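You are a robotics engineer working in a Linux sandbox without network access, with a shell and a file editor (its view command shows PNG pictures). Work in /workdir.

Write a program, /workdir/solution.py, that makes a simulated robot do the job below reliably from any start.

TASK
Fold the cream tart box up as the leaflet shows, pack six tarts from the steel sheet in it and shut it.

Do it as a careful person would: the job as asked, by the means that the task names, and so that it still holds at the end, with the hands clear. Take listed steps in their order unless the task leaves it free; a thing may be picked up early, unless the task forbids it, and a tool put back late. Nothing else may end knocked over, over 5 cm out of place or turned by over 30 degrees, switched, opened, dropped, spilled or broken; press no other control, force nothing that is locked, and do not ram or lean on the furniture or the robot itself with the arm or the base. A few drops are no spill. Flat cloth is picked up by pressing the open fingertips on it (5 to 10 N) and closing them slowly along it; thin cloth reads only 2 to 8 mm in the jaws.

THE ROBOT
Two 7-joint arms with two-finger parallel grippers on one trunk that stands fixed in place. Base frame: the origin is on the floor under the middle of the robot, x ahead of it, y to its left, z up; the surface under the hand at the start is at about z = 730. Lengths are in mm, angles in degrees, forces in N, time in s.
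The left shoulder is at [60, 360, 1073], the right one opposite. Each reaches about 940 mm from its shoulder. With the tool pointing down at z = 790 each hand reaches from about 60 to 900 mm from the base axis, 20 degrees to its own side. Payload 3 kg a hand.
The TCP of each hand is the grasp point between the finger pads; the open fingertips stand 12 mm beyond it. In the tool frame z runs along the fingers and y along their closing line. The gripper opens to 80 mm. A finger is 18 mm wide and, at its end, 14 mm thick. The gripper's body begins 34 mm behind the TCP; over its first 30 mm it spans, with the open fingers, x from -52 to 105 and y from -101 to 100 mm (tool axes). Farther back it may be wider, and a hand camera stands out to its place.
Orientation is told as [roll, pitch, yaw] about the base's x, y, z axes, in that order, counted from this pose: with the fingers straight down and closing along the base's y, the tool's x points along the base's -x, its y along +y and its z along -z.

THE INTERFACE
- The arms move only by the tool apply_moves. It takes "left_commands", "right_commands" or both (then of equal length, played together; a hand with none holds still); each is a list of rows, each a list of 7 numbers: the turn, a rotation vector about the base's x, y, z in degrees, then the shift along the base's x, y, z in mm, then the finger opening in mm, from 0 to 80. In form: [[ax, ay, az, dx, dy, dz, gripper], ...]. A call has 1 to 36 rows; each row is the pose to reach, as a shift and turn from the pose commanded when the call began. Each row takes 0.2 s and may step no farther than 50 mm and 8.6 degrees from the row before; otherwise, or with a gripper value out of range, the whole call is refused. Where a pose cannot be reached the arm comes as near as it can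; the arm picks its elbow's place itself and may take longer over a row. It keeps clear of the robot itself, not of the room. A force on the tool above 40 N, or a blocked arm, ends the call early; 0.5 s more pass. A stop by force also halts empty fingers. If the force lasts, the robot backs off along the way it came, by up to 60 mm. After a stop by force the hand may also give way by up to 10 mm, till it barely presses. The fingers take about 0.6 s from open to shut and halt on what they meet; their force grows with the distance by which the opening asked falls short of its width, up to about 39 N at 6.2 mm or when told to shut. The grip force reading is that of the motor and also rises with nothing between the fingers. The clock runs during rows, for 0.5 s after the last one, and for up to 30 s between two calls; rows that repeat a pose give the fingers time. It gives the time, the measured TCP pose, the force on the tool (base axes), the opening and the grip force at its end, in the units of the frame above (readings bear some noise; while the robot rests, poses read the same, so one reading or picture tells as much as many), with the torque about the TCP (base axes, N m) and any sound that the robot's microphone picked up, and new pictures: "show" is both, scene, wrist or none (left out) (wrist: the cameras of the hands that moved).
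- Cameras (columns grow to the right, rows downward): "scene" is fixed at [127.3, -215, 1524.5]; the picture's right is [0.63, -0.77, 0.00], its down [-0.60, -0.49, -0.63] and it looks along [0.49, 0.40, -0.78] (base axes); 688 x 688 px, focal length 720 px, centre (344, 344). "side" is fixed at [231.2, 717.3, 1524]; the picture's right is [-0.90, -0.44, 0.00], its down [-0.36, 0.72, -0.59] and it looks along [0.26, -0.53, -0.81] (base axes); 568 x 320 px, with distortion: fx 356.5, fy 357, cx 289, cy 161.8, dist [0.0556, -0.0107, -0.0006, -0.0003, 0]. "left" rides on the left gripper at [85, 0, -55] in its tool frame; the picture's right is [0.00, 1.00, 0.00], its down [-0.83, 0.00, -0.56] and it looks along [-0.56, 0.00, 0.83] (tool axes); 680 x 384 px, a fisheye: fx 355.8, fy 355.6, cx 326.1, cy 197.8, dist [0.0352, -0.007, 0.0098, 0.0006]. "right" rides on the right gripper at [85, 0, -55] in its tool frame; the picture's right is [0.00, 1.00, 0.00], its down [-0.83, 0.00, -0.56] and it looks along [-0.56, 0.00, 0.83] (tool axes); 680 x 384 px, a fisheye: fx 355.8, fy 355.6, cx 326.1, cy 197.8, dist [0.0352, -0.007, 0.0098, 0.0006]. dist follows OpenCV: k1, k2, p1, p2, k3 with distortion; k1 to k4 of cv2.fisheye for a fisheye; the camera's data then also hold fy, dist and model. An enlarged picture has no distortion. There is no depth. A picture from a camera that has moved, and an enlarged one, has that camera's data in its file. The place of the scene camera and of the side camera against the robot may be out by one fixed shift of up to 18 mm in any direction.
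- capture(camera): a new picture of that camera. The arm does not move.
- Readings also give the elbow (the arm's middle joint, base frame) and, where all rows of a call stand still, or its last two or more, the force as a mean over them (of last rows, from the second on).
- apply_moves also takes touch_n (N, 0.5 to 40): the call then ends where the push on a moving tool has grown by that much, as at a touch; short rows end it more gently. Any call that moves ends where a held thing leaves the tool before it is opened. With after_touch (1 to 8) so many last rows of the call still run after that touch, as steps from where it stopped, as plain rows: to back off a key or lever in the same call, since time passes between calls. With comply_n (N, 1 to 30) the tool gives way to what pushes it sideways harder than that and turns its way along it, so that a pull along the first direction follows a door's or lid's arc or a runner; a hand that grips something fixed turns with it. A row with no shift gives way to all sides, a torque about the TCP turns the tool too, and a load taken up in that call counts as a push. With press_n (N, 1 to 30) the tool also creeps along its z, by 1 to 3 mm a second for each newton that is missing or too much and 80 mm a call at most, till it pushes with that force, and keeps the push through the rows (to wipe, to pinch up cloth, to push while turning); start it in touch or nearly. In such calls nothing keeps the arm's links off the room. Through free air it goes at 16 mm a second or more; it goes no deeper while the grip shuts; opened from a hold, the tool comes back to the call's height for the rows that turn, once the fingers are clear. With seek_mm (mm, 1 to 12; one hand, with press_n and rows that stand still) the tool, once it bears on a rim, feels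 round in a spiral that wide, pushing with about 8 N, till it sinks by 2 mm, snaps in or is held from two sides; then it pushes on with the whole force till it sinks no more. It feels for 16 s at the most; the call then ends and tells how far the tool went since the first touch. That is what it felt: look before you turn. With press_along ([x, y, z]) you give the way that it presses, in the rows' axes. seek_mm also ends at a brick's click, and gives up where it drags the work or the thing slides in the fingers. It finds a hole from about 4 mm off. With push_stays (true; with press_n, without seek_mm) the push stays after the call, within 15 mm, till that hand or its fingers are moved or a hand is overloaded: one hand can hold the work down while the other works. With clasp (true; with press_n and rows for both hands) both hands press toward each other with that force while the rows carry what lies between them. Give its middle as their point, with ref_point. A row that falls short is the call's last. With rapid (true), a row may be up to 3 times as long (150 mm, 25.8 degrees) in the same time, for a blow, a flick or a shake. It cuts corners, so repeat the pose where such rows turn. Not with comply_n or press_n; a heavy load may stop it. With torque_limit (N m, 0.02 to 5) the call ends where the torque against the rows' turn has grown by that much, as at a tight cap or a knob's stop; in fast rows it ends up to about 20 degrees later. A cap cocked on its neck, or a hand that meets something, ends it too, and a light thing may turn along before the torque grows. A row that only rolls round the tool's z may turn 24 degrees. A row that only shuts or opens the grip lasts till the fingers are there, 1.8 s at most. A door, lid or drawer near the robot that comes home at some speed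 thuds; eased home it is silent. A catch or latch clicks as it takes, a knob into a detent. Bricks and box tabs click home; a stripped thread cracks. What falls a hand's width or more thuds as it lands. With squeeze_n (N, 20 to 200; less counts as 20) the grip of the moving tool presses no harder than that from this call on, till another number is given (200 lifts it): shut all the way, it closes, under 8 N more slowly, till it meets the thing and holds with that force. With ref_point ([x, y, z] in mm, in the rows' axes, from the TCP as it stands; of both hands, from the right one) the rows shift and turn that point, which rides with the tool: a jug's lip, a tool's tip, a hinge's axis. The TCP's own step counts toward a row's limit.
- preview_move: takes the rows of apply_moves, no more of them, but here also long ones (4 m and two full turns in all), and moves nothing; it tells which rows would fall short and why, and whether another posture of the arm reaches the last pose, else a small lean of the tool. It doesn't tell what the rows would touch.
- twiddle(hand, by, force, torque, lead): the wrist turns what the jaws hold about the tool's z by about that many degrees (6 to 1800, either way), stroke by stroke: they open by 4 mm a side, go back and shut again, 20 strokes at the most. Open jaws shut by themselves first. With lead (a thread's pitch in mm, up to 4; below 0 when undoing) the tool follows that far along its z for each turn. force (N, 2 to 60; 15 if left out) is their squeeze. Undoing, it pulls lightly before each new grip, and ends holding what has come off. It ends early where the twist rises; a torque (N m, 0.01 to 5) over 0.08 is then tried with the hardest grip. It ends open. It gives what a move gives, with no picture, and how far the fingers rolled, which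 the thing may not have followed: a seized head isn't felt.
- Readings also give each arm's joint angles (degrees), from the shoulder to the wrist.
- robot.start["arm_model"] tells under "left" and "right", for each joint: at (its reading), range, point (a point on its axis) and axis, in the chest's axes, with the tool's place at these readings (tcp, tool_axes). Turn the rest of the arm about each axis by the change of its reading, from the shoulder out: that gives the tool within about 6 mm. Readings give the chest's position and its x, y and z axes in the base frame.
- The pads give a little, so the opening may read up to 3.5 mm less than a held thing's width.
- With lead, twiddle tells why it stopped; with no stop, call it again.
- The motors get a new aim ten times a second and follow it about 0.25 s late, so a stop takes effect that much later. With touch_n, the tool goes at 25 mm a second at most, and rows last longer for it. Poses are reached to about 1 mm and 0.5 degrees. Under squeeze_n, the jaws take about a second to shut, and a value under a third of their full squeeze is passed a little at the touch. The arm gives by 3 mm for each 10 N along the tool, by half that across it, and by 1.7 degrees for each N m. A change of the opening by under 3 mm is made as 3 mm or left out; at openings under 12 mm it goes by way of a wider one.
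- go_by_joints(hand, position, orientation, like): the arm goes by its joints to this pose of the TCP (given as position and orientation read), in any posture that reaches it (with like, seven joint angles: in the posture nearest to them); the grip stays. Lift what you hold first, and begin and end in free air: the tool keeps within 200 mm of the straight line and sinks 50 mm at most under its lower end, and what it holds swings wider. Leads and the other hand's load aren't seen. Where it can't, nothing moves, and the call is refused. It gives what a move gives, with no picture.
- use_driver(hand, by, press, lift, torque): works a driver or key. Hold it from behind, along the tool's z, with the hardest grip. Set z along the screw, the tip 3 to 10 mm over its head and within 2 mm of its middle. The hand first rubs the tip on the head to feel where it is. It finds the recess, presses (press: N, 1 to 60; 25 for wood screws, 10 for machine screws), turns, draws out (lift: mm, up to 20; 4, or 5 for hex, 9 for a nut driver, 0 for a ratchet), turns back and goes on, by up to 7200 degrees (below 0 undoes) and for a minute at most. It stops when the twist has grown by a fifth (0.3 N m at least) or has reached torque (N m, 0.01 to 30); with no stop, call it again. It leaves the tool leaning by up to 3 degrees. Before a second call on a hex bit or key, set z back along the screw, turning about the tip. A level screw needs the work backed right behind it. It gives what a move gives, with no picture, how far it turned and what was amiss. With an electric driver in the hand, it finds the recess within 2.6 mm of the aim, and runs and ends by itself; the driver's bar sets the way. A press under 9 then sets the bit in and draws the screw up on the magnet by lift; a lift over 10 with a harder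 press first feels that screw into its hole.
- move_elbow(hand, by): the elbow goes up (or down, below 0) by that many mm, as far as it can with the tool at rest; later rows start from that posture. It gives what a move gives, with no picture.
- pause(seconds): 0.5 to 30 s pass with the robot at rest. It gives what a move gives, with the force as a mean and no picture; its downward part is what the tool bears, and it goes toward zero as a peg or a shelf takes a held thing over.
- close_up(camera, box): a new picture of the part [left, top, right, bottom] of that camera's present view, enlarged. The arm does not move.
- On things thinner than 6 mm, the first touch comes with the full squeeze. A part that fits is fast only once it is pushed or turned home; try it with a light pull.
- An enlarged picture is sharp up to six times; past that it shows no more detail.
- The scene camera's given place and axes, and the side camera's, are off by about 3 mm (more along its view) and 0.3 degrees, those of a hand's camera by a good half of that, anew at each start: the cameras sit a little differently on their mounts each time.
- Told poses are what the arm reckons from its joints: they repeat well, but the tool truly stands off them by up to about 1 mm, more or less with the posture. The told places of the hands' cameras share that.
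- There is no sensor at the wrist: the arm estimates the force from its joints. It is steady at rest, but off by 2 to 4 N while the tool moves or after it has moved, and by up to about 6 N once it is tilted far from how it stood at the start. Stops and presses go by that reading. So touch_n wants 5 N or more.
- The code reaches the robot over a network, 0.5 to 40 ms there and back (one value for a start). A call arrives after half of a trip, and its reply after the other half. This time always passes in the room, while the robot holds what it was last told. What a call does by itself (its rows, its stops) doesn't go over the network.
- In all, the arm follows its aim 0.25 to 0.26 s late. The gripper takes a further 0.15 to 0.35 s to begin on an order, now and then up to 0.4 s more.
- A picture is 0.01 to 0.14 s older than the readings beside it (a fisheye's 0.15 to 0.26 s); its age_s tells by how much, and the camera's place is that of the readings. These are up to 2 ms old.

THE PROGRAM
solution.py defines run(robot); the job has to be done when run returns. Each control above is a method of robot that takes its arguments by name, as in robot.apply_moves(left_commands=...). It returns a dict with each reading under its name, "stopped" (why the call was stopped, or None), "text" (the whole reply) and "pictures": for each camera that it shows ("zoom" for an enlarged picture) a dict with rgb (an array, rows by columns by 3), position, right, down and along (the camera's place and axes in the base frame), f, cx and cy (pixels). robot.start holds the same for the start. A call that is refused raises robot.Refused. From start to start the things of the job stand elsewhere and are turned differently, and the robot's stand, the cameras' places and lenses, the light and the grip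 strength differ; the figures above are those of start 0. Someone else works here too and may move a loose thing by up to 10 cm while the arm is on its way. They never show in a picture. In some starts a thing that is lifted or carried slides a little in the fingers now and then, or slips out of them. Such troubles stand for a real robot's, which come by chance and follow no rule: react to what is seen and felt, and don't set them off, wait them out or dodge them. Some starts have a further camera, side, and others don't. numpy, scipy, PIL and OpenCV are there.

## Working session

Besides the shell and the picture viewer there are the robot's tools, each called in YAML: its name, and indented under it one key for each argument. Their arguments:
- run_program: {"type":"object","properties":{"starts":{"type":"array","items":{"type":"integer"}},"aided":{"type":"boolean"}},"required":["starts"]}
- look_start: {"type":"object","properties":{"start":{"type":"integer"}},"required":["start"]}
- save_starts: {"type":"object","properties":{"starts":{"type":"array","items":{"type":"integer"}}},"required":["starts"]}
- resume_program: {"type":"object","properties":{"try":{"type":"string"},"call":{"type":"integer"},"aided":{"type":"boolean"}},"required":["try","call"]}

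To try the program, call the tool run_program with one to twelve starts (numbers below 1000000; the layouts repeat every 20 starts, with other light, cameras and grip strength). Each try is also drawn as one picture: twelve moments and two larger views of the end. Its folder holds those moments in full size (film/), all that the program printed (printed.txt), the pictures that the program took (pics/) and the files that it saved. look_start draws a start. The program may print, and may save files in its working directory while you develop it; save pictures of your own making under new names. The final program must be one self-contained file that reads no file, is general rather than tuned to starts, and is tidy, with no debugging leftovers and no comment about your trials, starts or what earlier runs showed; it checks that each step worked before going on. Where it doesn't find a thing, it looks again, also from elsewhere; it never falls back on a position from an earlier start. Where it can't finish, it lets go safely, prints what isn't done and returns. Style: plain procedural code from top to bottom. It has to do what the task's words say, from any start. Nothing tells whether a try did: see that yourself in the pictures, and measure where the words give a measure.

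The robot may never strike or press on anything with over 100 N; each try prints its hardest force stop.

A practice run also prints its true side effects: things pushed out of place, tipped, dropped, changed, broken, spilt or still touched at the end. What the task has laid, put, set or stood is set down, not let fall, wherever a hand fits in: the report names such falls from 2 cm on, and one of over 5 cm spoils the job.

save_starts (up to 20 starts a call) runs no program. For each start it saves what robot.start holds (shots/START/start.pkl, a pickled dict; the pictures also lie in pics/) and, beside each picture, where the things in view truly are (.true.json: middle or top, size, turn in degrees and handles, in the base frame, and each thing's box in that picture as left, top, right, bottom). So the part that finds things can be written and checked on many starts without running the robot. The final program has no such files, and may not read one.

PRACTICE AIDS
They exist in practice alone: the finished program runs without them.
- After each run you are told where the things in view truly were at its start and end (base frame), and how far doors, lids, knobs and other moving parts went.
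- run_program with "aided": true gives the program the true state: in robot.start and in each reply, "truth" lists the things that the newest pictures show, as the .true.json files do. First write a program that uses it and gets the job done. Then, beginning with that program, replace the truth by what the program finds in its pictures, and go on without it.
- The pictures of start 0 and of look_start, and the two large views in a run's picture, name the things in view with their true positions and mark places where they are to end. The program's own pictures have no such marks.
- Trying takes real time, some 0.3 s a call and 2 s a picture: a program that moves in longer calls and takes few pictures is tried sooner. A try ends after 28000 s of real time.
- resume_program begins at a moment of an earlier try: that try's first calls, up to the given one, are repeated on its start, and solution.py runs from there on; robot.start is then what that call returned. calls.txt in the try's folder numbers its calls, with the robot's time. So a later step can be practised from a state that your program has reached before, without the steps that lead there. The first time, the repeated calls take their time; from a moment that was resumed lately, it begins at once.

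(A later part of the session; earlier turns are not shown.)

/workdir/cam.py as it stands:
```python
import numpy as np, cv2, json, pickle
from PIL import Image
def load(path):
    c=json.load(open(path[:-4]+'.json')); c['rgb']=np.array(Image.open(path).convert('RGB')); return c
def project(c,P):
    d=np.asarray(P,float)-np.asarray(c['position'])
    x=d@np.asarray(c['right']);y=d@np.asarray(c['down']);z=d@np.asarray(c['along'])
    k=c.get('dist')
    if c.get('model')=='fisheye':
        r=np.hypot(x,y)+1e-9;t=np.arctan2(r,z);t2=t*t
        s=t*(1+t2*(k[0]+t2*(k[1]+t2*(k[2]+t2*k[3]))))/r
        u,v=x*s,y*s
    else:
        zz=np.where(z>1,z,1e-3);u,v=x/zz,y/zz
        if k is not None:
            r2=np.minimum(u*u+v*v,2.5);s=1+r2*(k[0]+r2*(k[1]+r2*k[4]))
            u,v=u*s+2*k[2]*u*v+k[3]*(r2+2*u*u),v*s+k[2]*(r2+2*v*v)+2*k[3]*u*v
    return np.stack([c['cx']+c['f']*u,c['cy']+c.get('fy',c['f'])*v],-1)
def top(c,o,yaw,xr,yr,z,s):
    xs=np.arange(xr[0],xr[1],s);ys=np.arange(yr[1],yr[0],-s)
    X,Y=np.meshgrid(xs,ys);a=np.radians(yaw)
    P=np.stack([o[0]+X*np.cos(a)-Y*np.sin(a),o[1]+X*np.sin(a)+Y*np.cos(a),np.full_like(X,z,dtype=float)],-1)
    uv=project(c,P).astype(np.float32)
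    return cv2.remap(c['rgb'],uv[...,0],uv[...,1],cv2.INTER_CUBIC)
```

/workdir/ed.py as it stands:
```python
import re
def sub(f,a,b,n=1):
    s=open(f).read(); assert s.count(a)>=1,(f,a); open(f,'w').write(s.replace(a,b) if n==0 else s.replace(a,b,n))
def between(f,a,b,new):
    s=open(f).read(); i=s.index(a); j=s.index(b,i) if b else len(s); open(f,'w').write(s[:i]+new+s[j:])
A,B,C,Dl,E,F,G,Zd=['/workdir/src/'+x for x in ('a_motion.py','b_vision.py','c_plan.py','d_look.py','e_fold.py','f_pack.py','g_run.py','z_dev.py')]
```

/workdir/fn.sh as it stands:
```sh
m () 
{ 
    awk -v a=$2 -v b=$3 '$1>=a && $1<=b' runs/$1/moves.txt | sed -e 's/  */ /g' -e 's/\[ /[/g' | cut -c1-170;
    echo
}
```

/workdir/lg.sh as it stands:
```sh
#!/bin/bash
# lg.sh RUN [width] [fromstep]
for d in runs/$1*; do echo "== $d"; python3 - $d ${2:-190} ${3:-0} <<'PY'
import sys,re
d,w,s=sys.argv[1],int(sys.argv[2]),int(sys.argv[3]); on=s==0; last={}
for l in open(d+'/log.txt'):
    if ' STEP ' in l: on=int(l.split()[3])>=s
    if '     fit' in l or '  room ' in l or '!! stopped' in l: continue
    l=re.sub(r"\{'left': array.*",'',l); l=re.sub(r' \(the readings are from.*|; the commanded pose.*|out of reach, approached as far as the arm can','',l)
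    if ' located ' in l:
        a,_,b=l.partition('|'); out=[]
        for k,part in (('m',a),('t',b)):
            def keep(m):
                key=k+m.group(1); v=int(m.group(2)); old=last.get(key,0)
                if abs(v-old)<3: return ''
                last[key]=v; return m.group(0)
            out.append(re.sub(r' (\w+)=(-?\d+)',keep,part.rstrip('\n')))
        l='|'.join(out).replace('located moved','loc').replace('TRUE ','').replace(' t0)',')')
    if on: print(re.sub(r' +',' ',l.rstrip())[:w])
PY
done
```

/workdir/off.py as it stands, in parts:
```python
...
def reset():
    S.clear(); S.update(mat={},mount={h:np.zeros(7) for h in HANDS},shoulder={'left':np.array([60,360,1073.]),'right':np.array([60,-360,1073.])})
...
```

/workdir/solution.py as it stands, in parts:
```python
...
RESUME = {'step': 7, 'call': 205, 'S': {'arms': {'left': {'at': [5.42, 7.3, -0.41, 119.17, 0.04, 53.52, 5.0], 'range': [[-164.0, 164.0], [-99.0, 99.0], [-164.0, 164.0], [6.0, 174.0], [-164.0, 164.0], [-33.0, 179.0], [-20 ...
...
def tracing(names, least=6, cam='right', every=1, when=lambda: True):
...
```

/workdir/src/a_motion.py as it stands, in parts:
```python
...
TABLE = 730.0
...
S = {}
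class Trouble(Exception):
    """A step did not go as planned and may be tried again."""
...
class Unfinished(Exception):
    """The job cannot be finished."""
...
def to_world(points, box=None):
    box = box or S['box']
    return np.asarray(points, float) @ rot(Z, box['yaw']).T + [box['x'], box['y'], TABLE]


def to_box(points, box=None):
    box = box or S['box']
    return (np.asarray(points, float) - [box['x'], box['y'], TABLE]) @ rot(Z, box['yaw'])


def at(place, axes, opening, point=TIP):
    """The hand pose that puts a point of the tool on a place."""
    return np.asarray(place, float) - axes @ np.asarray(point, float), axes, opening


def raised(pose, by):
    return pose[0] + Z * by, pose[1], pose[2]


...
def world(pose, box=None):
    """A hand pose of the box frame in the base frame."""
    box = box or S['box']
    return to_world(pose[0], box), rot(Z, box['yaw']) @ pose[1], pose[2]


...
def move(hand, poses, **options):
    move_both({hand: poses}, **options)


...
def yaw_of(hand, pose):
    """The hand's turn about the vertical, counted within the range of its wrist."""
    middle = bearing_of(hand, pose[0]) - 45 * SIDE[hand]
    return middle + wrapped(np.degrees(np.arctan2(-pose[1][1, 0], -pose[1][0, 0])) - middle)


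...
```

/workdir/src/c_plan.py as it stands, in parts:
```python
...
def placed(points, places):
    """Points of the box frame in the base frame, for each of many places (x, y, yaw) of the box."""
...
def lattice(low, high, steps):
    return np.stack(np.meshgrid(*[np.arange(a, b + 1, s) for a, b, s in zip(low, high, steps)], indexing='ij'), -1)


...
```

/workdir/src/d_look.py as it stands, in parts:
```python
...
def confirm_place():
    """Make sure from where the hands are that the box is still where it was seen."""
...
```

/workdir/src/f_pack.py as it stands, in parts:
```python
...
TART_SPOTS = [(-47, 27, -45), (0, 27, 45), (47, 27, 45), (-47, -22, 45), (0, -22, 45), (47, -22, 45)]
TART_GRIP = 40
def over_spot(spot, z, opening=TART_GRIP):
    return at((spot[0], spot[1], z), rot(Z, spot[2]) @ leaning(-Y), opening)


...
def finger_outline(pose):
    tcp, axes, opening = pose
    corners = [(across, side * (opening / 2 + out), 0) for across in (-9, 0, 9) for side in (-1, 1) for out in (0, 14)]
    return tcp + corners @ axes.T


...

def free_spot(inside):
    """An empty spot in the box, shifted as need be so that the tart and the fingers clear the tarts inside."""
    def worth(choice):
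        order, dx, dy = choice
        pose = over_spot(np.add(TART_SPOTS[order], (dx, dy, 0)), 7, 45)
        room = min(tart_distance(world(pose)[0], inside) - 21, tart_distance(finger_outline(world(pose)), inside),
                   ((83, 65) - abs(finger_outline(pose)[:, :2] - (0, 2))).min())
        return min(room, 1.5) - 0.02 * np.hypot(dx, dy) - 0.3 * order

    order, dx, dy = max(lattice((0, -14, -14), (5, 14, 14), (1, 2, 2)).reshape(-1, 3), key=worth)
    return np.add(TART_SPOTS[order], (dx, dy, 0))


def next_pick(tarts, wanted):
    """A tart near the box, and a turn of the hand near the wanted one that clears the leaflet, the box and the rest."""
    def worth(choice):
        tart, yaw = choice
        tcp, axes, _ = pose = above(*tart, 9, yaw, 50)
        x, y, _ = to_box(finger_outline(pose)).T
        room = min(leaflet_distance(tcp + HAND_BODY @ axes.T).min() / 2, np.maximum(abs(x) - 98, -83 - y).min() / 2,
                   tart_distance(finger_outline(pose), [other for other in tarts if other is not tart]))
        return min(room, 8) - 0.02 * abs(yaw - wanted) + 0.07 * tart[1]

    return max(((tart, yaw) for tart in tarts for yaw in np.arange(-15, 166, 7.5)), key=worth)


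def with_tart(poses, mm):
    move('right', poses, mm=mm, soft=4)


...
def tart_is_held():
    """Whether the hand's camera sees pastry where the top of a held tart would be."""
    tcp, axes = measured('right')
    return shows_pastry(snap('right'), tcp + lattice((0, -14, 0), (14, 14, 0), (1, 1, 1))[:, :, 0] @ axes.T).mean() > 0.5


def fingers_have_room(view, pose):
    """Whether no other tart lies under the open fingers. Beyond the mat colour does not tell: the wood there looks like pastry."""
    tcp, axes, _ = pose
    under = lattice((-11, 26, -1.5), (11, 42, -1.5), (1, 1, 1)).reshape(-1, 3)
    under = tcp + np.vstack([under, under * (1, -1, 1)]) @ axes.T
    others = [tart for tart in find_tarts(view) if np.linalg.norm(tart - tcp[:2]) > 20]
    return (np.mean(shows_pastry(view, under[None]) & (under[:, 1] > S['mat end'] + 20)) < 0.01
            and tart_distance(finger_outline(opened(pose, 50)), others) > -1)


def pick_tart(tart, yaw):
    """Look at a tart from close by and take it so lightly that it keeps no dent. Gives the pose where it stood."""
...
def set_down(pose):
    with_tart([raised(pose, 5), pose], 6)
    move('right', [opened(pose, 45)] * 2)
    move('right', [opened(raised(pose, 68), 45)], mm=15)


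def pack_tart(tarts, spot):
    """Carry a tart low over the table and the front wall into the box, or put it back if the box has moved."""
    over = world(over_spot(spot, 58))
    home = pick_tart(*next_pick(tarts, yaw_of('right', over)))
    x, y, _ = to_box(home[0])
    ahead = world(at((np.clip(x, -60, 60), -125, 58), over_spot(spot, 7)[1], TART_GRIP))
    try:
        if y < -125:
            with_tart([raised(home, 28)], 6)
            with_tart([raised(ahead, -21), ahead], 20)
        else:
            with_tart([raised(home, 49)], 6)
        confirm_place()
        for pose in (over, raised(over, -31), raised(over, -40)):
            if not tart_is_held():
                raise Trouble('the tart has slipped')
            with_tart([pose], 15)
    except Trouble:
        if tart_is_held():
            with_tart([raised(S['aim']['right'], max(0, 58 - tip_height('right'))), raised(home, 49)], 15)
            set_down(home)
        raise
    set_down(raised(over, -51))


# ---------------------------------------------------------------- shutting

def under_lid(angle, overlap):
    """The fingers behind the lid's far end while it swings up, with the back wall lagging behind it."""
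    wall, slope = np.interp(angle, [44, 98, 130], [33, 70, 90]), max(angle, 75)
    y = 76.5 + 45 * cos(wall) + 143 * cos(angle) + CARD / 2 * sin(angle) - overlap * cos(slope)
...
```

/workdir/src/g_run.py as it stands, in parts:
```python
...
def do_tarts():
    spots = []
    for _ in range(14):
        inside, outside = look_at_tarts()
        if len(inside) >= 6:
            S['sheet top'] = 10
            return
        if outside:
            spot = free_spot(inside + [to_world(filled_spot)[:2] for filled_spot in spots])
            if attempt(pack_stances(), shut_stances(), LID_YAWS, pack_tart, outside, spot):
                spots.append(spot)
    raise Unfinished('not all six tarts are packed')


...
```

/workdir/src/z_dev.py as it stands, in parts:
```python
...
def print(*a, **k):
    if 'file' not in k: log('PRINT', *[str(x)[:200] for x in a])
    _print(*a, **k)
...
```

```bash
cd /workdir; python3 - <<'EOF'
from ed import *
between(F,"def free_spot(","def next_pick(",'''def free_spot(inside):
    """A spot in the box, near a planned one if possible, where the tart and the fingers clear the walls and the tarts inside."""
    spots = lattice((-59, -36, -45), (59, 48, 45), (1, 1, 15)).reshape(-1, 3)
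    fingers = placed(finger_outline(over_spot((0, 0, 0), 7, 45)), spots)[..., :2]
    room = ((83, 65) - abs(fingers - (0, 2))).min((1, 2))
    for tart in inside:
        room = np.min([room, np.linalg.norm(spots[:, :2] - tart, axis=1) - 42, np.linalg.norm(fingers - tart, axis=2).min(1) - 21], 0)
    astray = np.min([0.02 * np.linalg.norm(spots - spot, axis=1) + 0.3 * order for order, spot in enumerate(TART_SPOTS)], 0)
    best = np.argmax(np.minimum(room, 1.5) + 3 * np.minimum(room, 0) - astray)
    if room[best] < -2.5:
        raise Unfinished('there is no room for another tart')
    return spots[best]


''')
sub(F,'''def with_tart(poses, mm):
    move('right', poses, mm=mm, soft=4)''','''def with_tart(poses, mm, **options):
    move('right', poses, mm=mm, soft=4, **options)''')
between(F,"def pack_tart(","# ---------------------------------------------------------------- shutting",'''def pack_tart(tarts, spot):
    """Carry a tart low over the table and the front wall into the box, or put it back if the box has moved."""
    over = world(over_spot(spot, 58))
    home = pick_tart(*next_pick(tarts, yaw_of('right', over)))
    x, y, _ = to_box(home[0])
    ahead = world(at((np.clip(x, -60, 60), -125, 58), over_spot(spot, 7)[1], TART_GRIP))
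    try:
        if y < -125:
            with_tart([raised(home, 28)], 6)
            with_tart([raised(ahead, -21), ahead], 20)
        else:
            with_tart([raised(home, 49)], 6)
        confirm_place()
        check_tart()
        with_tart([over], 15)
        confirm_place()
        for depth in (28, 40):
            check_tart()
            with_tart([raised(over, -depth)], 5, touch_n=8)
    except Trouble:
        aim = S['aim']['right']
        with_tart([raised(aim, over[0][2] - aim[0][2])], 10)
        if tart_is_held():
            with_tart([raised(home, 49)], 15)
            set_down(home)
        raise
    set_down(raised(over, -51))


''')
sub(F,'''def fingers_have_room(''','''def check_tart():
    if not tart_is_held():
        raise Trouble('the tart has slipped')


def fingers_have_room(''')
sub(G,'''            spot = free_spot(inside + [to_world(filled_spot)[:2] for filled_spot in spots])
''','''            seen = [to_box([*tart, TABLE])[:2] for tart in inside]
            spot = free_spot(seen + (spots if len(seen) < len(spots) else []))
''')
sub(G,"spots.append(spot)","spots.append(spot[:2])")
EOF
python3 - <<'EOF'
from off import *
reset()
for ins in ([],[(-3,-46),(-42,-45),(48,-45)],[(-45,-10),(0,-10),(46,-10)],[(-40,20)]):
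    ins=[np.array(t,float) for t in ins]; t=time.time(); out=[]
    try:
        while len(ins)<6:
            s=free_spot(ins); out.append(s.tolist()); ins.append(s[:2])
    except Unfinished as e: out.append(str(e))
    print(out,'%.1f'%(time.time()-t))
EOF
. fn.sh; m 106_start51 212 222; ./lg.sh 106_start51 200 7 | head -12
```

```text
[[-47, 27, -45], [0, 27, 45], [47, 27, 45], [-47, -17, -45], [0, -17, 45], [47, -17, 45]] 0.6
[[-47, 27, -45], [0, 27, 45], [47, 27, 45]] 0.4
[[-45, 34, -30], [11, 33, 30], [52, 32, -45]] 0.4
[[4, 20, 45], [48, 20, 45], [-47, -23, -45], [4, -24, 45], [48, -24, 45]] 0.5
212 452.7 skim_height L [58.6 98.6 2.8] F [-5.3 2.5 24.3] g79.8/0.1 tl 21 ey 480 | R* [-18.4 -194.4 0.6] F [-2.3 -0.1 4.9] g14.3/0.6 tl -4 ey -167 | 
213 453.8 skim_height L [58.6 98.6 2.8] F [-5.6 2.6 25. ] g79.8/0.1 tl 21 ey 480 | R* [-18.6 -195.5 0.8] F [-1. 0.8 -0.7] g14.0/0.1 tl -4 ey -167 | 
214 455.5 push_edge L [59.8 99.6 2.8] F [-3.2 5. 23.2] g79.8/0.0 tl 21 ey 480 | R* [-18.4 -189.7 1.1] F [-4.7 -12.9 2.2] g12.0/0.2 tl -4 ey -164 | 
215 456.2 push_edge L [60.2 100.4 2.6] F [-1.8 6.2 22. ] g79.5/0.1 tl 21 ey 481 | R* [-18.4 -188.5 1.3] F [-5.9 -15.8 4.9] g11.5/0.0 tl -4 ey -163 | 
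216 459.7 lift_front_edge L [60.7 101. 2.6] F [-0.9 7.3 21.8] g79.5/0.1 tl 21 ey 481 | R* [-18.7 -167.7 47.7] F [-2.7 -4.9 1. ] g13.4/0.0 tl 2 ey -200 | 
217 462.0 lift_front_edge L [60.8 100.8 2.6] F [-1.4 6.9 21.9] g79.5/0.0 tl 21 ey 481 | R* [-18.1 -197.5 4.2] F [3.1 2.4 4.9] g13.4/0.0 tl 4 ey -200 | 
218 470.1 roll_front L [60.8 100.4 2.6] F [-2. 6. 23.9] g79.8/0.0 tl 21 ey 480 | R* [-68.3 -69.3 54.5] F [0.2 0.2 4.4] g38.1/0.7 tl 1 ey -160 | 
219 472.9 roll_front L [60.5 100.5 2.7] F [-1.5 5. 22.6] g79.8/0.1 tl 21 ey 480 | R* [-68.6 -69.3 12.1] F [-0.9 1.2 2.7] g38.4/0.7 tl -4 ey -126 | 
220 473.8 roll_front L [60.9 100.4 3. ] F [-0. 0.7 -0.1] g79.8/0.0 tl 21 ey 481 | R* [-68.5 -65.5 11.1] F [0.6 -0.8 -0.6] g26.3/2.9 tl -4 ey -123 | 
221 475.0 let_go L* [60.9 100.6 3. ] F [-1. 0.3 1.4] g79.8/0.1 tl 21 ey 481 | R [-68.7 -65.8 11.3] F [-1. -0.1 0.1] g24.4/4.1 tl -4 ey -123 | 
222 478.1 let_go L* [61.2 100.8 89.3] F [-0.6 1.3 -1.1] g79.8/0.2 tl 18 ey 461 | R* [-68.6 -66.4 89.4] F [-0.8 -0.5 0.2] g48.4/0.0 tl -4 ey -154 | 

== runs/106_start51
 201 436 STEP 7 do_front
 215 456 pushed 9 [ -6. -16. 5.]
 220 474 PRINT Trouble: stopped in row 3 (left hand): the force on the tool passed its limit at 40 N
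 230 491 loc 14.6 (466.3 236.0 3.2) fw=49 wt=56 iw=29 | (466 236 3) fw=49 wt=54 iw=30
 240 515 PRINT Trouble: stopped in row 36 (right hand): the force on the tool passed its limit at 44 N
 248 532 loc 3.4 (468.0 238.8 3.1) wt=38 iw=49 | (468 238 3) iw=27
 258 554 PRINT Trouble: stopped in row 36 (right hand): the force on the tool passed its limit at 45 N
 267 571 loc 3.2 (468.9 241.5 2.8) | (469 241 3)
 277 593 PRINT Trouble: stopped in row 36 (right hand): the force on the tool passed its limit at 40 N
 286 610 loc 2.9 (470.9 243.5 2.9) | (471 243 3)
 296 631 PRINT Trouble: stopped in row 36 (right hand): the force on the tool passed its limit at 44 N
```

```bash
cd /workdir; sed -i 's/astray = np.min(\[0.02 \*/astray = np.min([0.05 */' src/f_pack.py; cat devx.sh; . fn.sh; m 106_start51 236 242; ./devx.sh 106_start51 7 >/dev/null; ./dev.py 106_start51 7 7; python3 - <<'EOF'
import re
s=open('/workdir/solution.py').read()
s+='''
RESUME['call']=230
RESUME['S']['box'].update({'x':466.3,'y':236.0,'yaw':3.2,'front wall':49,'wall top':56,'inner wall':29})
TRIES=1
tracing(['front wall','wall top','inner wall','right front ear','right side'], least=20, every=2)
'''
open('/workdir/solution.py','w').write(s)
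EOF
```

```text
#!/bin/bash
./dev.py $1 $2; cat ${3:-src/t_x.py} >> solution.py; python3 -m py_compile solution.py
237 504.5 press_down L* [58.5 98.4 5.5] F [-2.2 1.5 -1.5] g79.8/0.0 tl 21 ey 483 | R [-17.9 -205. 80.2] F [-0.8 0.4 -1.1] g13.7/0.0 tl -5 ey -194 | 
238 506.1 press_down L* [58.2 98.4 2.5] F [-5.3 2.7 17.1] g79.8/0.0 tl 21 ey 484 | R [-18.2 -205.1 80.4] F [-0.8 0.4 -0.8] g13.7/0.0 tl -5 ey -194 | 
239 506.8 press_down L* [58.2 98.4 2.4] F [-6.6 3.2 22.6] g79.8/0.1 tl 21 ey 483 | R [-18.3 -205.2 80.4] F [-0.9 0.3 -0.8] g13.7/0.2 tl -5 ey -194 | 
240 515.0 roll_front L [59.2 98.7 3.1] F [-2. 1.9 3.9] g79.8/0.0 tl 21 ey 484 | R* [-66.8 -70.6 50. ] F [-0.8 -3.3 6.8] g37.8/1.6 tl -1 ey -148 | 
241 515.9 let_go L* [59.2 98.7 3. ] F [-4.1 2.8 12.5] g79.8/0.0 tl 21 ey 484 | R [-66.8 -70.7 50.1] F [-0.6 -3.7 7.6] g37.8/0.4 tl -1 ey -148 | 
242 519.2 let_go L [59.2 98.7 2.9] F [-4.2 2.8 12.7] g79.8/0.1 tl 21 ey 484 | R* [-67.5 -70.8 87.2] F [-0.9 0. -0.2] g61.6/0.0 tl -1 ey -163 | 

106_start51 call 201
```

resume_program:
  try: "106_start51"
  call: 230
  aided: true

```text
start 51: the program ran to its end; ended at 530 s after 41 calls; force stops 2, the hardest at 42 N; side effects: none; picture: runs/108_start51/film.png
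truly, at the start (base frame, mm): cream tart box middle [600.0, 180.0, 731.0], turned 7.0 degrees; tart middle [490.0, -142.0, 744.0], turned 117.0 degrees; cream tart box inside top [600.0, 182.0, 733.0], turned 7.0 degrees; tart middle [632.0, -62.0, 744.0], turned -168.0 degrees; tart middle [487.0, -68.0, 744.0], turned 92.0 degrees; tart middle [560.0, -65.0, 744.0], turned 142.0 degrees; tart middle [563.0, -139.0, 744.0], turned 167.0 degrees; tart middle [636.0, -136.0, 744.0], turned -143.0 degrees; cream tart box left back ear middle [475.0, 263.0, 731.0], turned to 0.0 degrees (shut 90.0, open 0.0); cream tart box left side middle [487.0, 165.0, 731.0], turned to 0.0 degrees (shut 90.0, open 0.0); steel sheet middle [561.0, -102.0, 734.0], turned -88.0 degrees; cream tart box back wall middle [587.0, 278.0, 731.0], turned to -0.0 degrees (shut 90.0, open 0.0); cream tart box left lid wing middle [472.0, 361.0, 731.0], turned to 0.0 degrees (shut 90.0, open 0.0); cream tart box left front ear middle [500.0, 64.0, 731.0], turned to -0.0 degrees (shut 90.0, open 0.0); basket middle [555.0, -375.0, 748.0], turned -90.0 degrees; cream tart box lid middle [575.0, 372.0, 731.0], turned to 0.0 degrees (shut 90.0, open 0.0)
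truly, at the end (base frame, mm): cream tart box middle [468.0, 238.0, 732.0], turned 3.0 degrees; tart middle [490.0, -142.0, 744.0], turned 117.0 degrees; cream tart box inside top [468.0, 239.0, 733.0], turned 3.0 degrees; tart middle [632.0, -62.0, 744.0], turned -168.0 degrees; tart middle [487.0, -68.0, 744.0], turned 92.0 degrees; tart middle [560.0, -65.0, 744.0], turned 142.0 degrees; tart middle [563.0, -139.0, 744.0], turned 167.0 degrees; tart middle [636.0, -136.0, 744.0], turned -143.0 degrees; cream tart box inner wall middle [474.0, 149.0, 788.0], turned to 30.3 degrees (shut 90.0, open 0.0); cream tart box wall top middle [474.0, 133.0, 769.0], turned to 54.8 degrees (shut 90.0, open 0.0); cream tart box left front ear middle [408.0, 158.0, 756.0], turned to 85.3 degrees (shut 90.0, open 0.0); cream tart box front wall middle [474.0, 146.0, 749.0], turned to 49.3 degrees (shut 90.0, open 0.0); cream tart box right front ear middle [538.0, 167.0, 757.0], turned to 87.3 degrees (shut 90.0, open 0.0); cream tart box left side middle [375.0, 232.0, 754.0], turned to 85.8 degrees (shut 90.0, open 0.0); cream tart box right side middle [562.0, 243.0, 754.0], turned to 84.0 degrees (shut 90.0, open 0.0); cream tart box lid middle [457.0, 431.0, 732.0], turned to 0.0 degrees (shut 90.0, open 0.0)
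truly, parts that move: cream tart box left back ear turns from 90 (shut) to 0 (open) degrees: 0 at the start, -19.8 to 148.9 on the way, 87.9 at the end; cream tart box left side turns from 90 (shut) to 0 (open) degrees: 0 at the start, -0.1 to 143.1 on the way, 85.8 at the end; cream tart box back wall turns from 90 (shut) to 0 (open) degrees: -0 at the start, -0.1 to 0.1 on the way, -0 at the end; cream tart box left lid wing turns from 90 (shut) to 0 (open) degrees: 0 at the start, 0 to 0.2 on the way, 0.2 at the end; cream tart box left front ear turns from 90 (shut) to 0 (open) degrees: -0 at the start, -19.9 to 145 on the way, 85.3 at the end; cream tart box lid turns from 90 (shut) to 0 (open) degrees: 0 at the start, 0 to 0.1 on the way, 0 at the end; cream tart box lid flap turns from 90 (shut) to 0 (open) degrees: 0 at the start, 0 to 0.2 on the way, 0.2 at the end; cream tart box right lid wing turns from 90 (shut) to 0 (open) degrees: 0 at the start, 0 to 0.3 on the way, 0.3 at the end
Trouble: stopped in row 2 (right hand): the force on the tool passed its limit at 42 N (the readings are from after the stop); the commanded pose is now the measured one
Not done: the front wall is not locked
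```

```bash
cd /workdir; grep -v "     fit" runs/108*/log.txt | cut -c1-200
```

```text
 230   491 STEP 7 do_front 
 230   491   room [20. 11.] 20
 240   504  tr r [ -68.4 -217.2    5.8] F [-0.  0. -0.] fw=49 wt=54 iw=30 rfe=85 rs=86
 242   506  tr r [ -68.4 -162.6   43.2] F [-0. -0. -2.] fw=49 wt=54 iw=30 rfe=85 rs=86
 244   506  tr r [ -68.  -152.9   51.5] F [-1. -1. -0.] fw=49 wt=54 iw=30 rfe=85 rs=86
 246   507  tr r [ -68.2 -143.2   58.9] F [ 0. -1. -1.] fw=49 wt=54 iw=30 rfe=85 rs=86
 248   508  tr r [ -68.9 -131.5   63. ] F [-1. -1. -1.] fw=49 wt=54 iw=30 rfe=85 rs=86
 250   509  tr r [ -68.6 -119.1   66.2] F [-1. -1. -1.] fw=49 wt=54 iw=30 rfe=85 rs=86
 252   510  tr r [ -68.5 -107.4   67.1] F [ 0. -0. -2.] fw=51 wt=55 iw=30 rfe=85 rs=86
 254   511  tr r [-68.1 -95.7  65.6] F [-1. -2. -0.] fw=58 wt=58 iw=30 rfe=85 rs=86
 256   512  tr r [-68.1 -83.6  62.2] F [-0. -2.  0.] fw=65 wt=60 iw=31 rfe=86 rs=86
 258   513  tr r [-68.2 -72.   56.9] F [ 2. -1. -0.] fw=66 wt=66 iw=34 rfe=86 rs=85
 260   514  tr r [-68.4 -70.7  51.4] F [-3. -6. 15.] fw=65 wt=76 iw=30 rfe=86 rs=86
 262   515  tr r [-68.1 -70.8  49.1] F [-6. -9. 27.] fw=63 wt=93 iw=16 rfe=88 rs=89
 263   515    !! stopped in row 2 (right hand): the force on the tool passed its limit at 42 N (the readings are from after the stop); the commanded pose is now the me []
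 263   516 PRINT Trouble: stopped in row 2 (right hand): the force on the tool passed its limit at 42 N (the readings are from after the stop); the commanded pose is now the measured one
 270   528   located moved 2.7 (467.8 238.1 3.3) ls=84 rs=86 rbe=82 lbe=82 rfe=82 lfe=82 fw=49 wt=38 iw=49 | TRUE (468 238 3 t0) iw=30 wt=55 rfe=85 fw=49 lfe=87 rs=86 rbe=88 lbe=88 ls=84
 271   530 PRINT Not done: the front wall is not locked
```

```bash
cd /workdir && ls && wc -l src/*.py && cat mk.sh dev.py
```

```text
L20.pkl
__pycache__
armm.py
cam.py
dev.py
devx.sh
e1.py
ed.py
fn.sh
k2.py
k3.py
kin.py
lay20.pkl
layouts.pkl
lg.sh
lib0.py
lib1.py
lib2.py
lib3.py
lib4.py
lib5.py
mk.sh
mklay.py
newplan.py
off.py
old
pics
runs
shots
show.sh
sm.sh
solution.py
src
src_ctx10
src_ctx11
src_ctx12a
src_ctx12b
src_ctx13a
src_ctx14a
src_ctx6
src_ctx7
src_ctx8
src_ctx9
start0
t1.py
t10.py
t11.py
t12.py
t2.py
t3.py
t4.py
t5.py
t6.out
t6.py
t7.py
t8.py
t9.py
t_a.py
t_apart.py
t_g1.py
t_g2.py
t_g3.py
t_g4.py
t_g5.py
t_g6.py
t_guard3_DO_NOT_RUN.py
t_sv.py
t_v.py
t_v2.py
t_v3.py
  265 src/a_motion.py
  346 src/b_vision.py
  179 src/c_plan.py
  260 src/d_look.py
  259 src/e_fold.py
  228 src/f_pack.py
  126 src/g_run.py
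   34 src/t_guard.py
   62 src/t_guard2.py
   23 src/t_survey.py
    7 src/t_x.py
  101 src/z_dev.py
 1890 total
#!/bin/bash
cat "$@" > solution.py; python3 -m py_compile solution.py
#!/usr/bin/env python3
"""dev.py [last] | dev.py RUN STEP [last]: build solution.py with the harness"""
import sys,glob,json,py_compile
s=''.join(open(f).read() for f in sorted(glob.glob('/workdir/src/[a-g]_*.py')))+open('/workdir/src/z_dev.py').read()
a=sys.argv[1:]
if len(a)>=2:
    d=glob.glob('/workdir/runs/'+a[0]+'*')[0]
    st=[j for j in map(json.loads,open(d+'/state.jsonl')) if j['step']==int(a[1])][0]
    s=s.replace('RESUME = None','RESUME = '+repr(st)); print(d.split('/')[-1],'call',st['call']); a=a[2:]
if a: s=s.replace('LAST = 99','LAST = '+a[0])
open('/workdir/solution.py','w').write(s); py_compile.compile('/workdir/solution.py',doraise=True)
```

```bash
cd /workdir && cat src/a_motion.py
```

```text
"""Fold the cream tart box as the leaflet shows, pack six tarts in it and shut it.

The hand cameras track a hinged model of the box by its outline against the blue mat. Each crease
is over-bent and held, because card springs back, while the other hand pins the box down.

Box frame: the origin is on the table under the middle of the base, y points to the lid, z up.
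A hand pose is (TCP, tool axes as columns, finger opening). Lengths are in mm, angles in degrees.
"""
import re
from contextlib import suppress

import cv2
import numpy as np
from scipy.optimize import least_squares
from scipy.sparse import csr_matrix
from scipy.sparse.csgraph import dijkstra
from scipy.spatial.transform import Rotation

X, Y, Z = np.eye(3)
HANDS = ('left', 'right')
OTHER = {'left': 'right', 'right': 'left'}
SIDE = {'left': 1, 'right': -1}
TOOL_DOWN = np.diag([-1.0, 1.0, -1.0])
TABLE = 730.0
CARD = 2.9
TIP = (0, 0, 12)
TIP_FRONT = (-9, 0, 12)
TIP_BACK = (9, 0, 12)
WRIST = (0, 0, -207)

S = {}


class Trouble(Exception):
    """A step did not go as planned and may be tried again."""


class OutOfReach(Trouble):
    """An arm cannot follow its rows."""


class Unfinished(Exception):
    """The job cannot be finished."""


# ---------------------------------------------------------------- geometry

def unit(v):
    return np.asarray(v, float) / np.linalg.norm(v)


def rot(axis, degrees):
    return cv2.Rodrigues(unit(axis) * np.radians(degrees))[0]


def sin(degrees):
    return np.sin(np.radians(degrees))


def cos(degrees):
    return np.cos(np.radians(degrees))


def wrapped(degrees):
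    return (degrees + 180) % 360 - 180


def leaning(camera_side, lean=0):
    """Tool axes with the fingers down, the camera on the given side and the hand leaning to it."""
    side = unit(camera_side)
    z = -side * sin(lean) - Z * cos(lean)
    x = side * cos(lean) - Z * sin(lean)
    return np.stack([x, np.cross(z, x), z], 1)


def to_world(points, box=None):
    box = box or S['box']
    return np.asarray(points, float) @ rot(Z, box['yaw']).T + [box['x'], box['y'], TABLE]


def to_box(points, box=None):
    box = box or S['box']
    return (np.asarray(points, float) - [box['x'], box['y'], TABLE]) @ rot(Z, box['yaw'])


def at(place, axes, opening, point=TIP):
    """The hand pose that puts a point of the tool on a place."""
    return np.asarray(place, float) - axes @ np.asarray(point, float), axes, opening


def raised(pose, by):
    return pose[0] + Z * by, pose[1], pose[2]


def opened(pose, opening):
    return pose[0], pose[1], opening


def world(pose, box=None):
    """A hand pose of the box frame in the base frame."""
    box = box or S['box']
    return to_world(pose[0], box), rot(Z, box['yaw']) @ pose[1], pose[2]


def above(x, y, height, yaw, opening=80):
    """A pose in the base frame with the fingers down and their tips at a height over the table."""
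    return np.array([x, y, TABLE + height + TIP[2]]), rot(Z, yaw) @ TOOL_DOWN, opening


# ---------------------------------------------------------------- moving the arms

def reading(hand, name):
    return np.array(S['reply'][hand + '_' + name], float)


def measured(hand):
    turn = Rotation.from_euler('xyz', reading(hand, 'orientation'), degrees=True).as_matrix()
    return reading(hand, 'position'), turn @ TOOL_DOWN


def tip_height(hand):
    position, axes = measured(hand)
    return (position + axes @ TIP)[2] - TABLE


def box_force(hand):
    return reading(hand, 'contact_force') @ rot(Z, S['box']['yaw'])


def sync(*hands):
    """Count further rows from where the hands are measured to be."""
    for hand in hands:
        S['aim'][hand] = measured(hand) + (S['aim'][hand][2],)


def rows_through(ways, mm, degrees):
    """Rows in small steps through each hand's poses, with the hands passing their poses together."""
    rows = {hand: [S['aim'][hand]] for hand in ways}
    for index in range(max(len(poses) for poses in ways.values())):
        legs = {hand: (rows[hand][-1], poses[min(index, len(poses) - 1)]) for hand, poses in ways.items()}
        turns = {hand: Rotation.from_matrix(b[1] @ a[1].T).as_rotvec() for hand, (a, b) in legs.items()}
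        steps = max(max(np.linalg.norm(b[0] - a[0]) / mm, np.degrees(np.linalg.norm(turns[hand])) / degrees)
                    for hand, (a, b) in legs.items())
        count = max(1, int(np.ceil(steps - 1e-6)))
        for hand, (a, b) in legs.items():
            rows[hand] += [(a[0] + (b[0] - a[0]) * t, Rotation.from_rotvec(turns[hand] * t).as_matrix() @ a[1],
                            a[2] + (b[2] - a[2]) * t) for t in np.arange(1, count + 1) / count]
    return {hand: poses[1:] for hand, poses in rows.items()}


def as_rows(hand, poses):
    origin, axes, _ = S['aim'][hand]
    return [np.r_[Rotation.from_matrix(a @ axes.T).as_rotvec(degrees=True), p - origin, np.clip(g, 0, 80)].tolist()
            for p, a, g in poses]


def move_both(ways, mm=40, degrees=8, soft=0, **options):
    """Move each given hand through its poses. Raises Trouble where the robot stops or falls short.

    The robot may stop for a lost thing where card or pastry only gives in the grip: soft such stops are passed over.
    """
    rows = rows_through(ways, mm, degrees)
    for first in range(0, max(len(poses) for poses in rows.values()), 36):
        commands = {hand + '_commands': as_rows(hand, poses[first:first + 36]) for hand, poses in rows.items()}
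        S['aim'].update({hand: poses[first:first + 36][-1] for hand, poses in rows.items()})
        reply = S['reply'] = S['robot'].apply_moves(**commands, **options)
        S['clicks'] += sum(line.count('click') for line in reply['text'].splitlines() if line.startswith('heard'))
        loss = re.search(r'row (\d+).*left the tool', reply['stopped'] or '')
        if loss and soft:
            rest = {hand: rows.get(hand, [])[first + int(loss[1]) - 1:] or [S['aim'][hand]] for hand in HANDS}
            sync(*HANDS)
            return move_both(rest, mm, degrees, soft - 1, **options)
        if reply['stopped']:
            sync(*HANDS)
            raise Trouble(reply['stopped'])
        if 'out of reach' in reply['text'] or any(np.linalg.norm(measured(h)[0] - S['aim'][h][0]) > 20 for h in rows):
            sync(*rows)
            raise OutOfReach('a hand fell short of its aim')


def check_reach(stances):
    """Ask the robot, without moving, whether the arms can go through stances of the box frame."""
    commands = {hand + '_commands': as_rows(hand, [world(stance[hand]) for stance in stances]) for hand in stances[0]}
    if 'would fall short' in S['robot'].preview_move(**commands)['text']:
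        raise OutOfReach('the arms have too little room here')


def move(hand, poses, **options):
    move_both({hand: poses}, **options)


def work(hand, poses, **options):
    """Move a hand through poses of the box frame."""
    move(hand, [world(pose) for pose in poses], **options)


def pause(seconds):
    S['reply'] = S['robot'].pause(seconds=seconds)


def bearing_of(hand, position):
    x, y, _ = position - S['shoulder'][hand]
    return np.degrees(np.arctan2(y, x))


def yaw_of(hand, pose):
    """The hand's turn about the vertical, counted within the range of its wrist."""
    middle = bearing_of(hand, pose[0]) - 45 * SIDE[hand]
    return middle + wrapped(np.degrees(np.arctan2(-pose[1][1, 0], -pose[1][0, 0])) - middle)


def arm_at(hand, joints):
    """The TCP, the tool axes and the elbow at these joint angles."""
    model = S['arms'][hand]
    points = np.array(list(model['point']) + [model['tcp']], float)
    axes = np.array(model['axis'], float)
    tool = np.array(model['tool_axes'], float).T
    for i in range(7):
        turn = rot(axes[i], joints[i] - model['at'][i])
        points[i + 1:] = (points[i + 1:] - points[i]) @ turn.T + points[i]
        axes[i + 1:] = axes[i + 1:] @ turn.T
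        tool = turn @ tool
    return points[7] + S['chest'], tool, points[3] + S['chest']


def set_posture(hand, tilt=0):
    """High over the table, give the arm a plain posture with its elbow up, or tilted outward by an angle."""
    position, axes, _ = S['aim'][hand]
    wanted = arm_shape(hand, position[None], axes[None], tilt)[0][0]
    if np.linalg.norm(reading(hand, 'elbow') - wanted) < 20 and abs(reading(hand, 'joint angles')[2]) < 25:
        return
    low, high = np.array(S['arms'][hand]['range'], float).T
    bearing = bearing_of(hand, position)
    guess = [-SIDE[hand] * bearing, 25, 0, 120, 0, 40, SIDE[hand] * (yaw_of(hand, S['aim'][hand]) - bearing)]

    def misfit(joints):
        tcp, tool, elbow = arm_at(hand, joints)
        return np.r_[3 * (tcp - position), 900 * Rotation.from_matrix(tool @ axes.T).as_rotvec(),
                     0.2 * (elbow - wanted), 0.03 * joints[2]]

    joints = least_squares(misfit, np.clip(guess, low + 1, high - 1), bounds=(low, high), xtol=1e-4).x
    orientation = Rotation.from_matrix(axes @ TOOL_DOWN).as_euler('xyz', degrees=True)
    try:
        S['reply'] = S['robot'].go_by_joints(hand=hand, position=position.tolist(),
                                             orientation=orientation.tolist(), like=joints.tolist())
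    except S['robot'].Refused:
        return
    sync(hand)


def route(hand, goal, height):
    """Up to a height, across with the wrist turning inside its range, and down to the goal. At no height, straight there."""
    if not height:
        return [goal] * 3
    start = S['aim'][hand]
    up, down = (raised(pose, max(0, TABLE + height + TIP[2] - pose[0][2])) for pose in (start, goal))
    first, last = yaw_of(hand, start), yaw_of(hand, goal)
    across = [(up[0] + (down[0] - up[0]) * t, rot(Z, first + (last - first) * t) @ TOOL_DOWN, goal[2]) for t in (1 / 3, 2 / 3)]
    return [up, *across, down, goal, goal, goal]


def go(goals, height=90):
    """Bring hands to their goals through free air, with the fingertips at least this high on the way."""
    move_both({hand: route(hand, goal, height) for hand, goal in goals.items()})
    sync(*goals)
```

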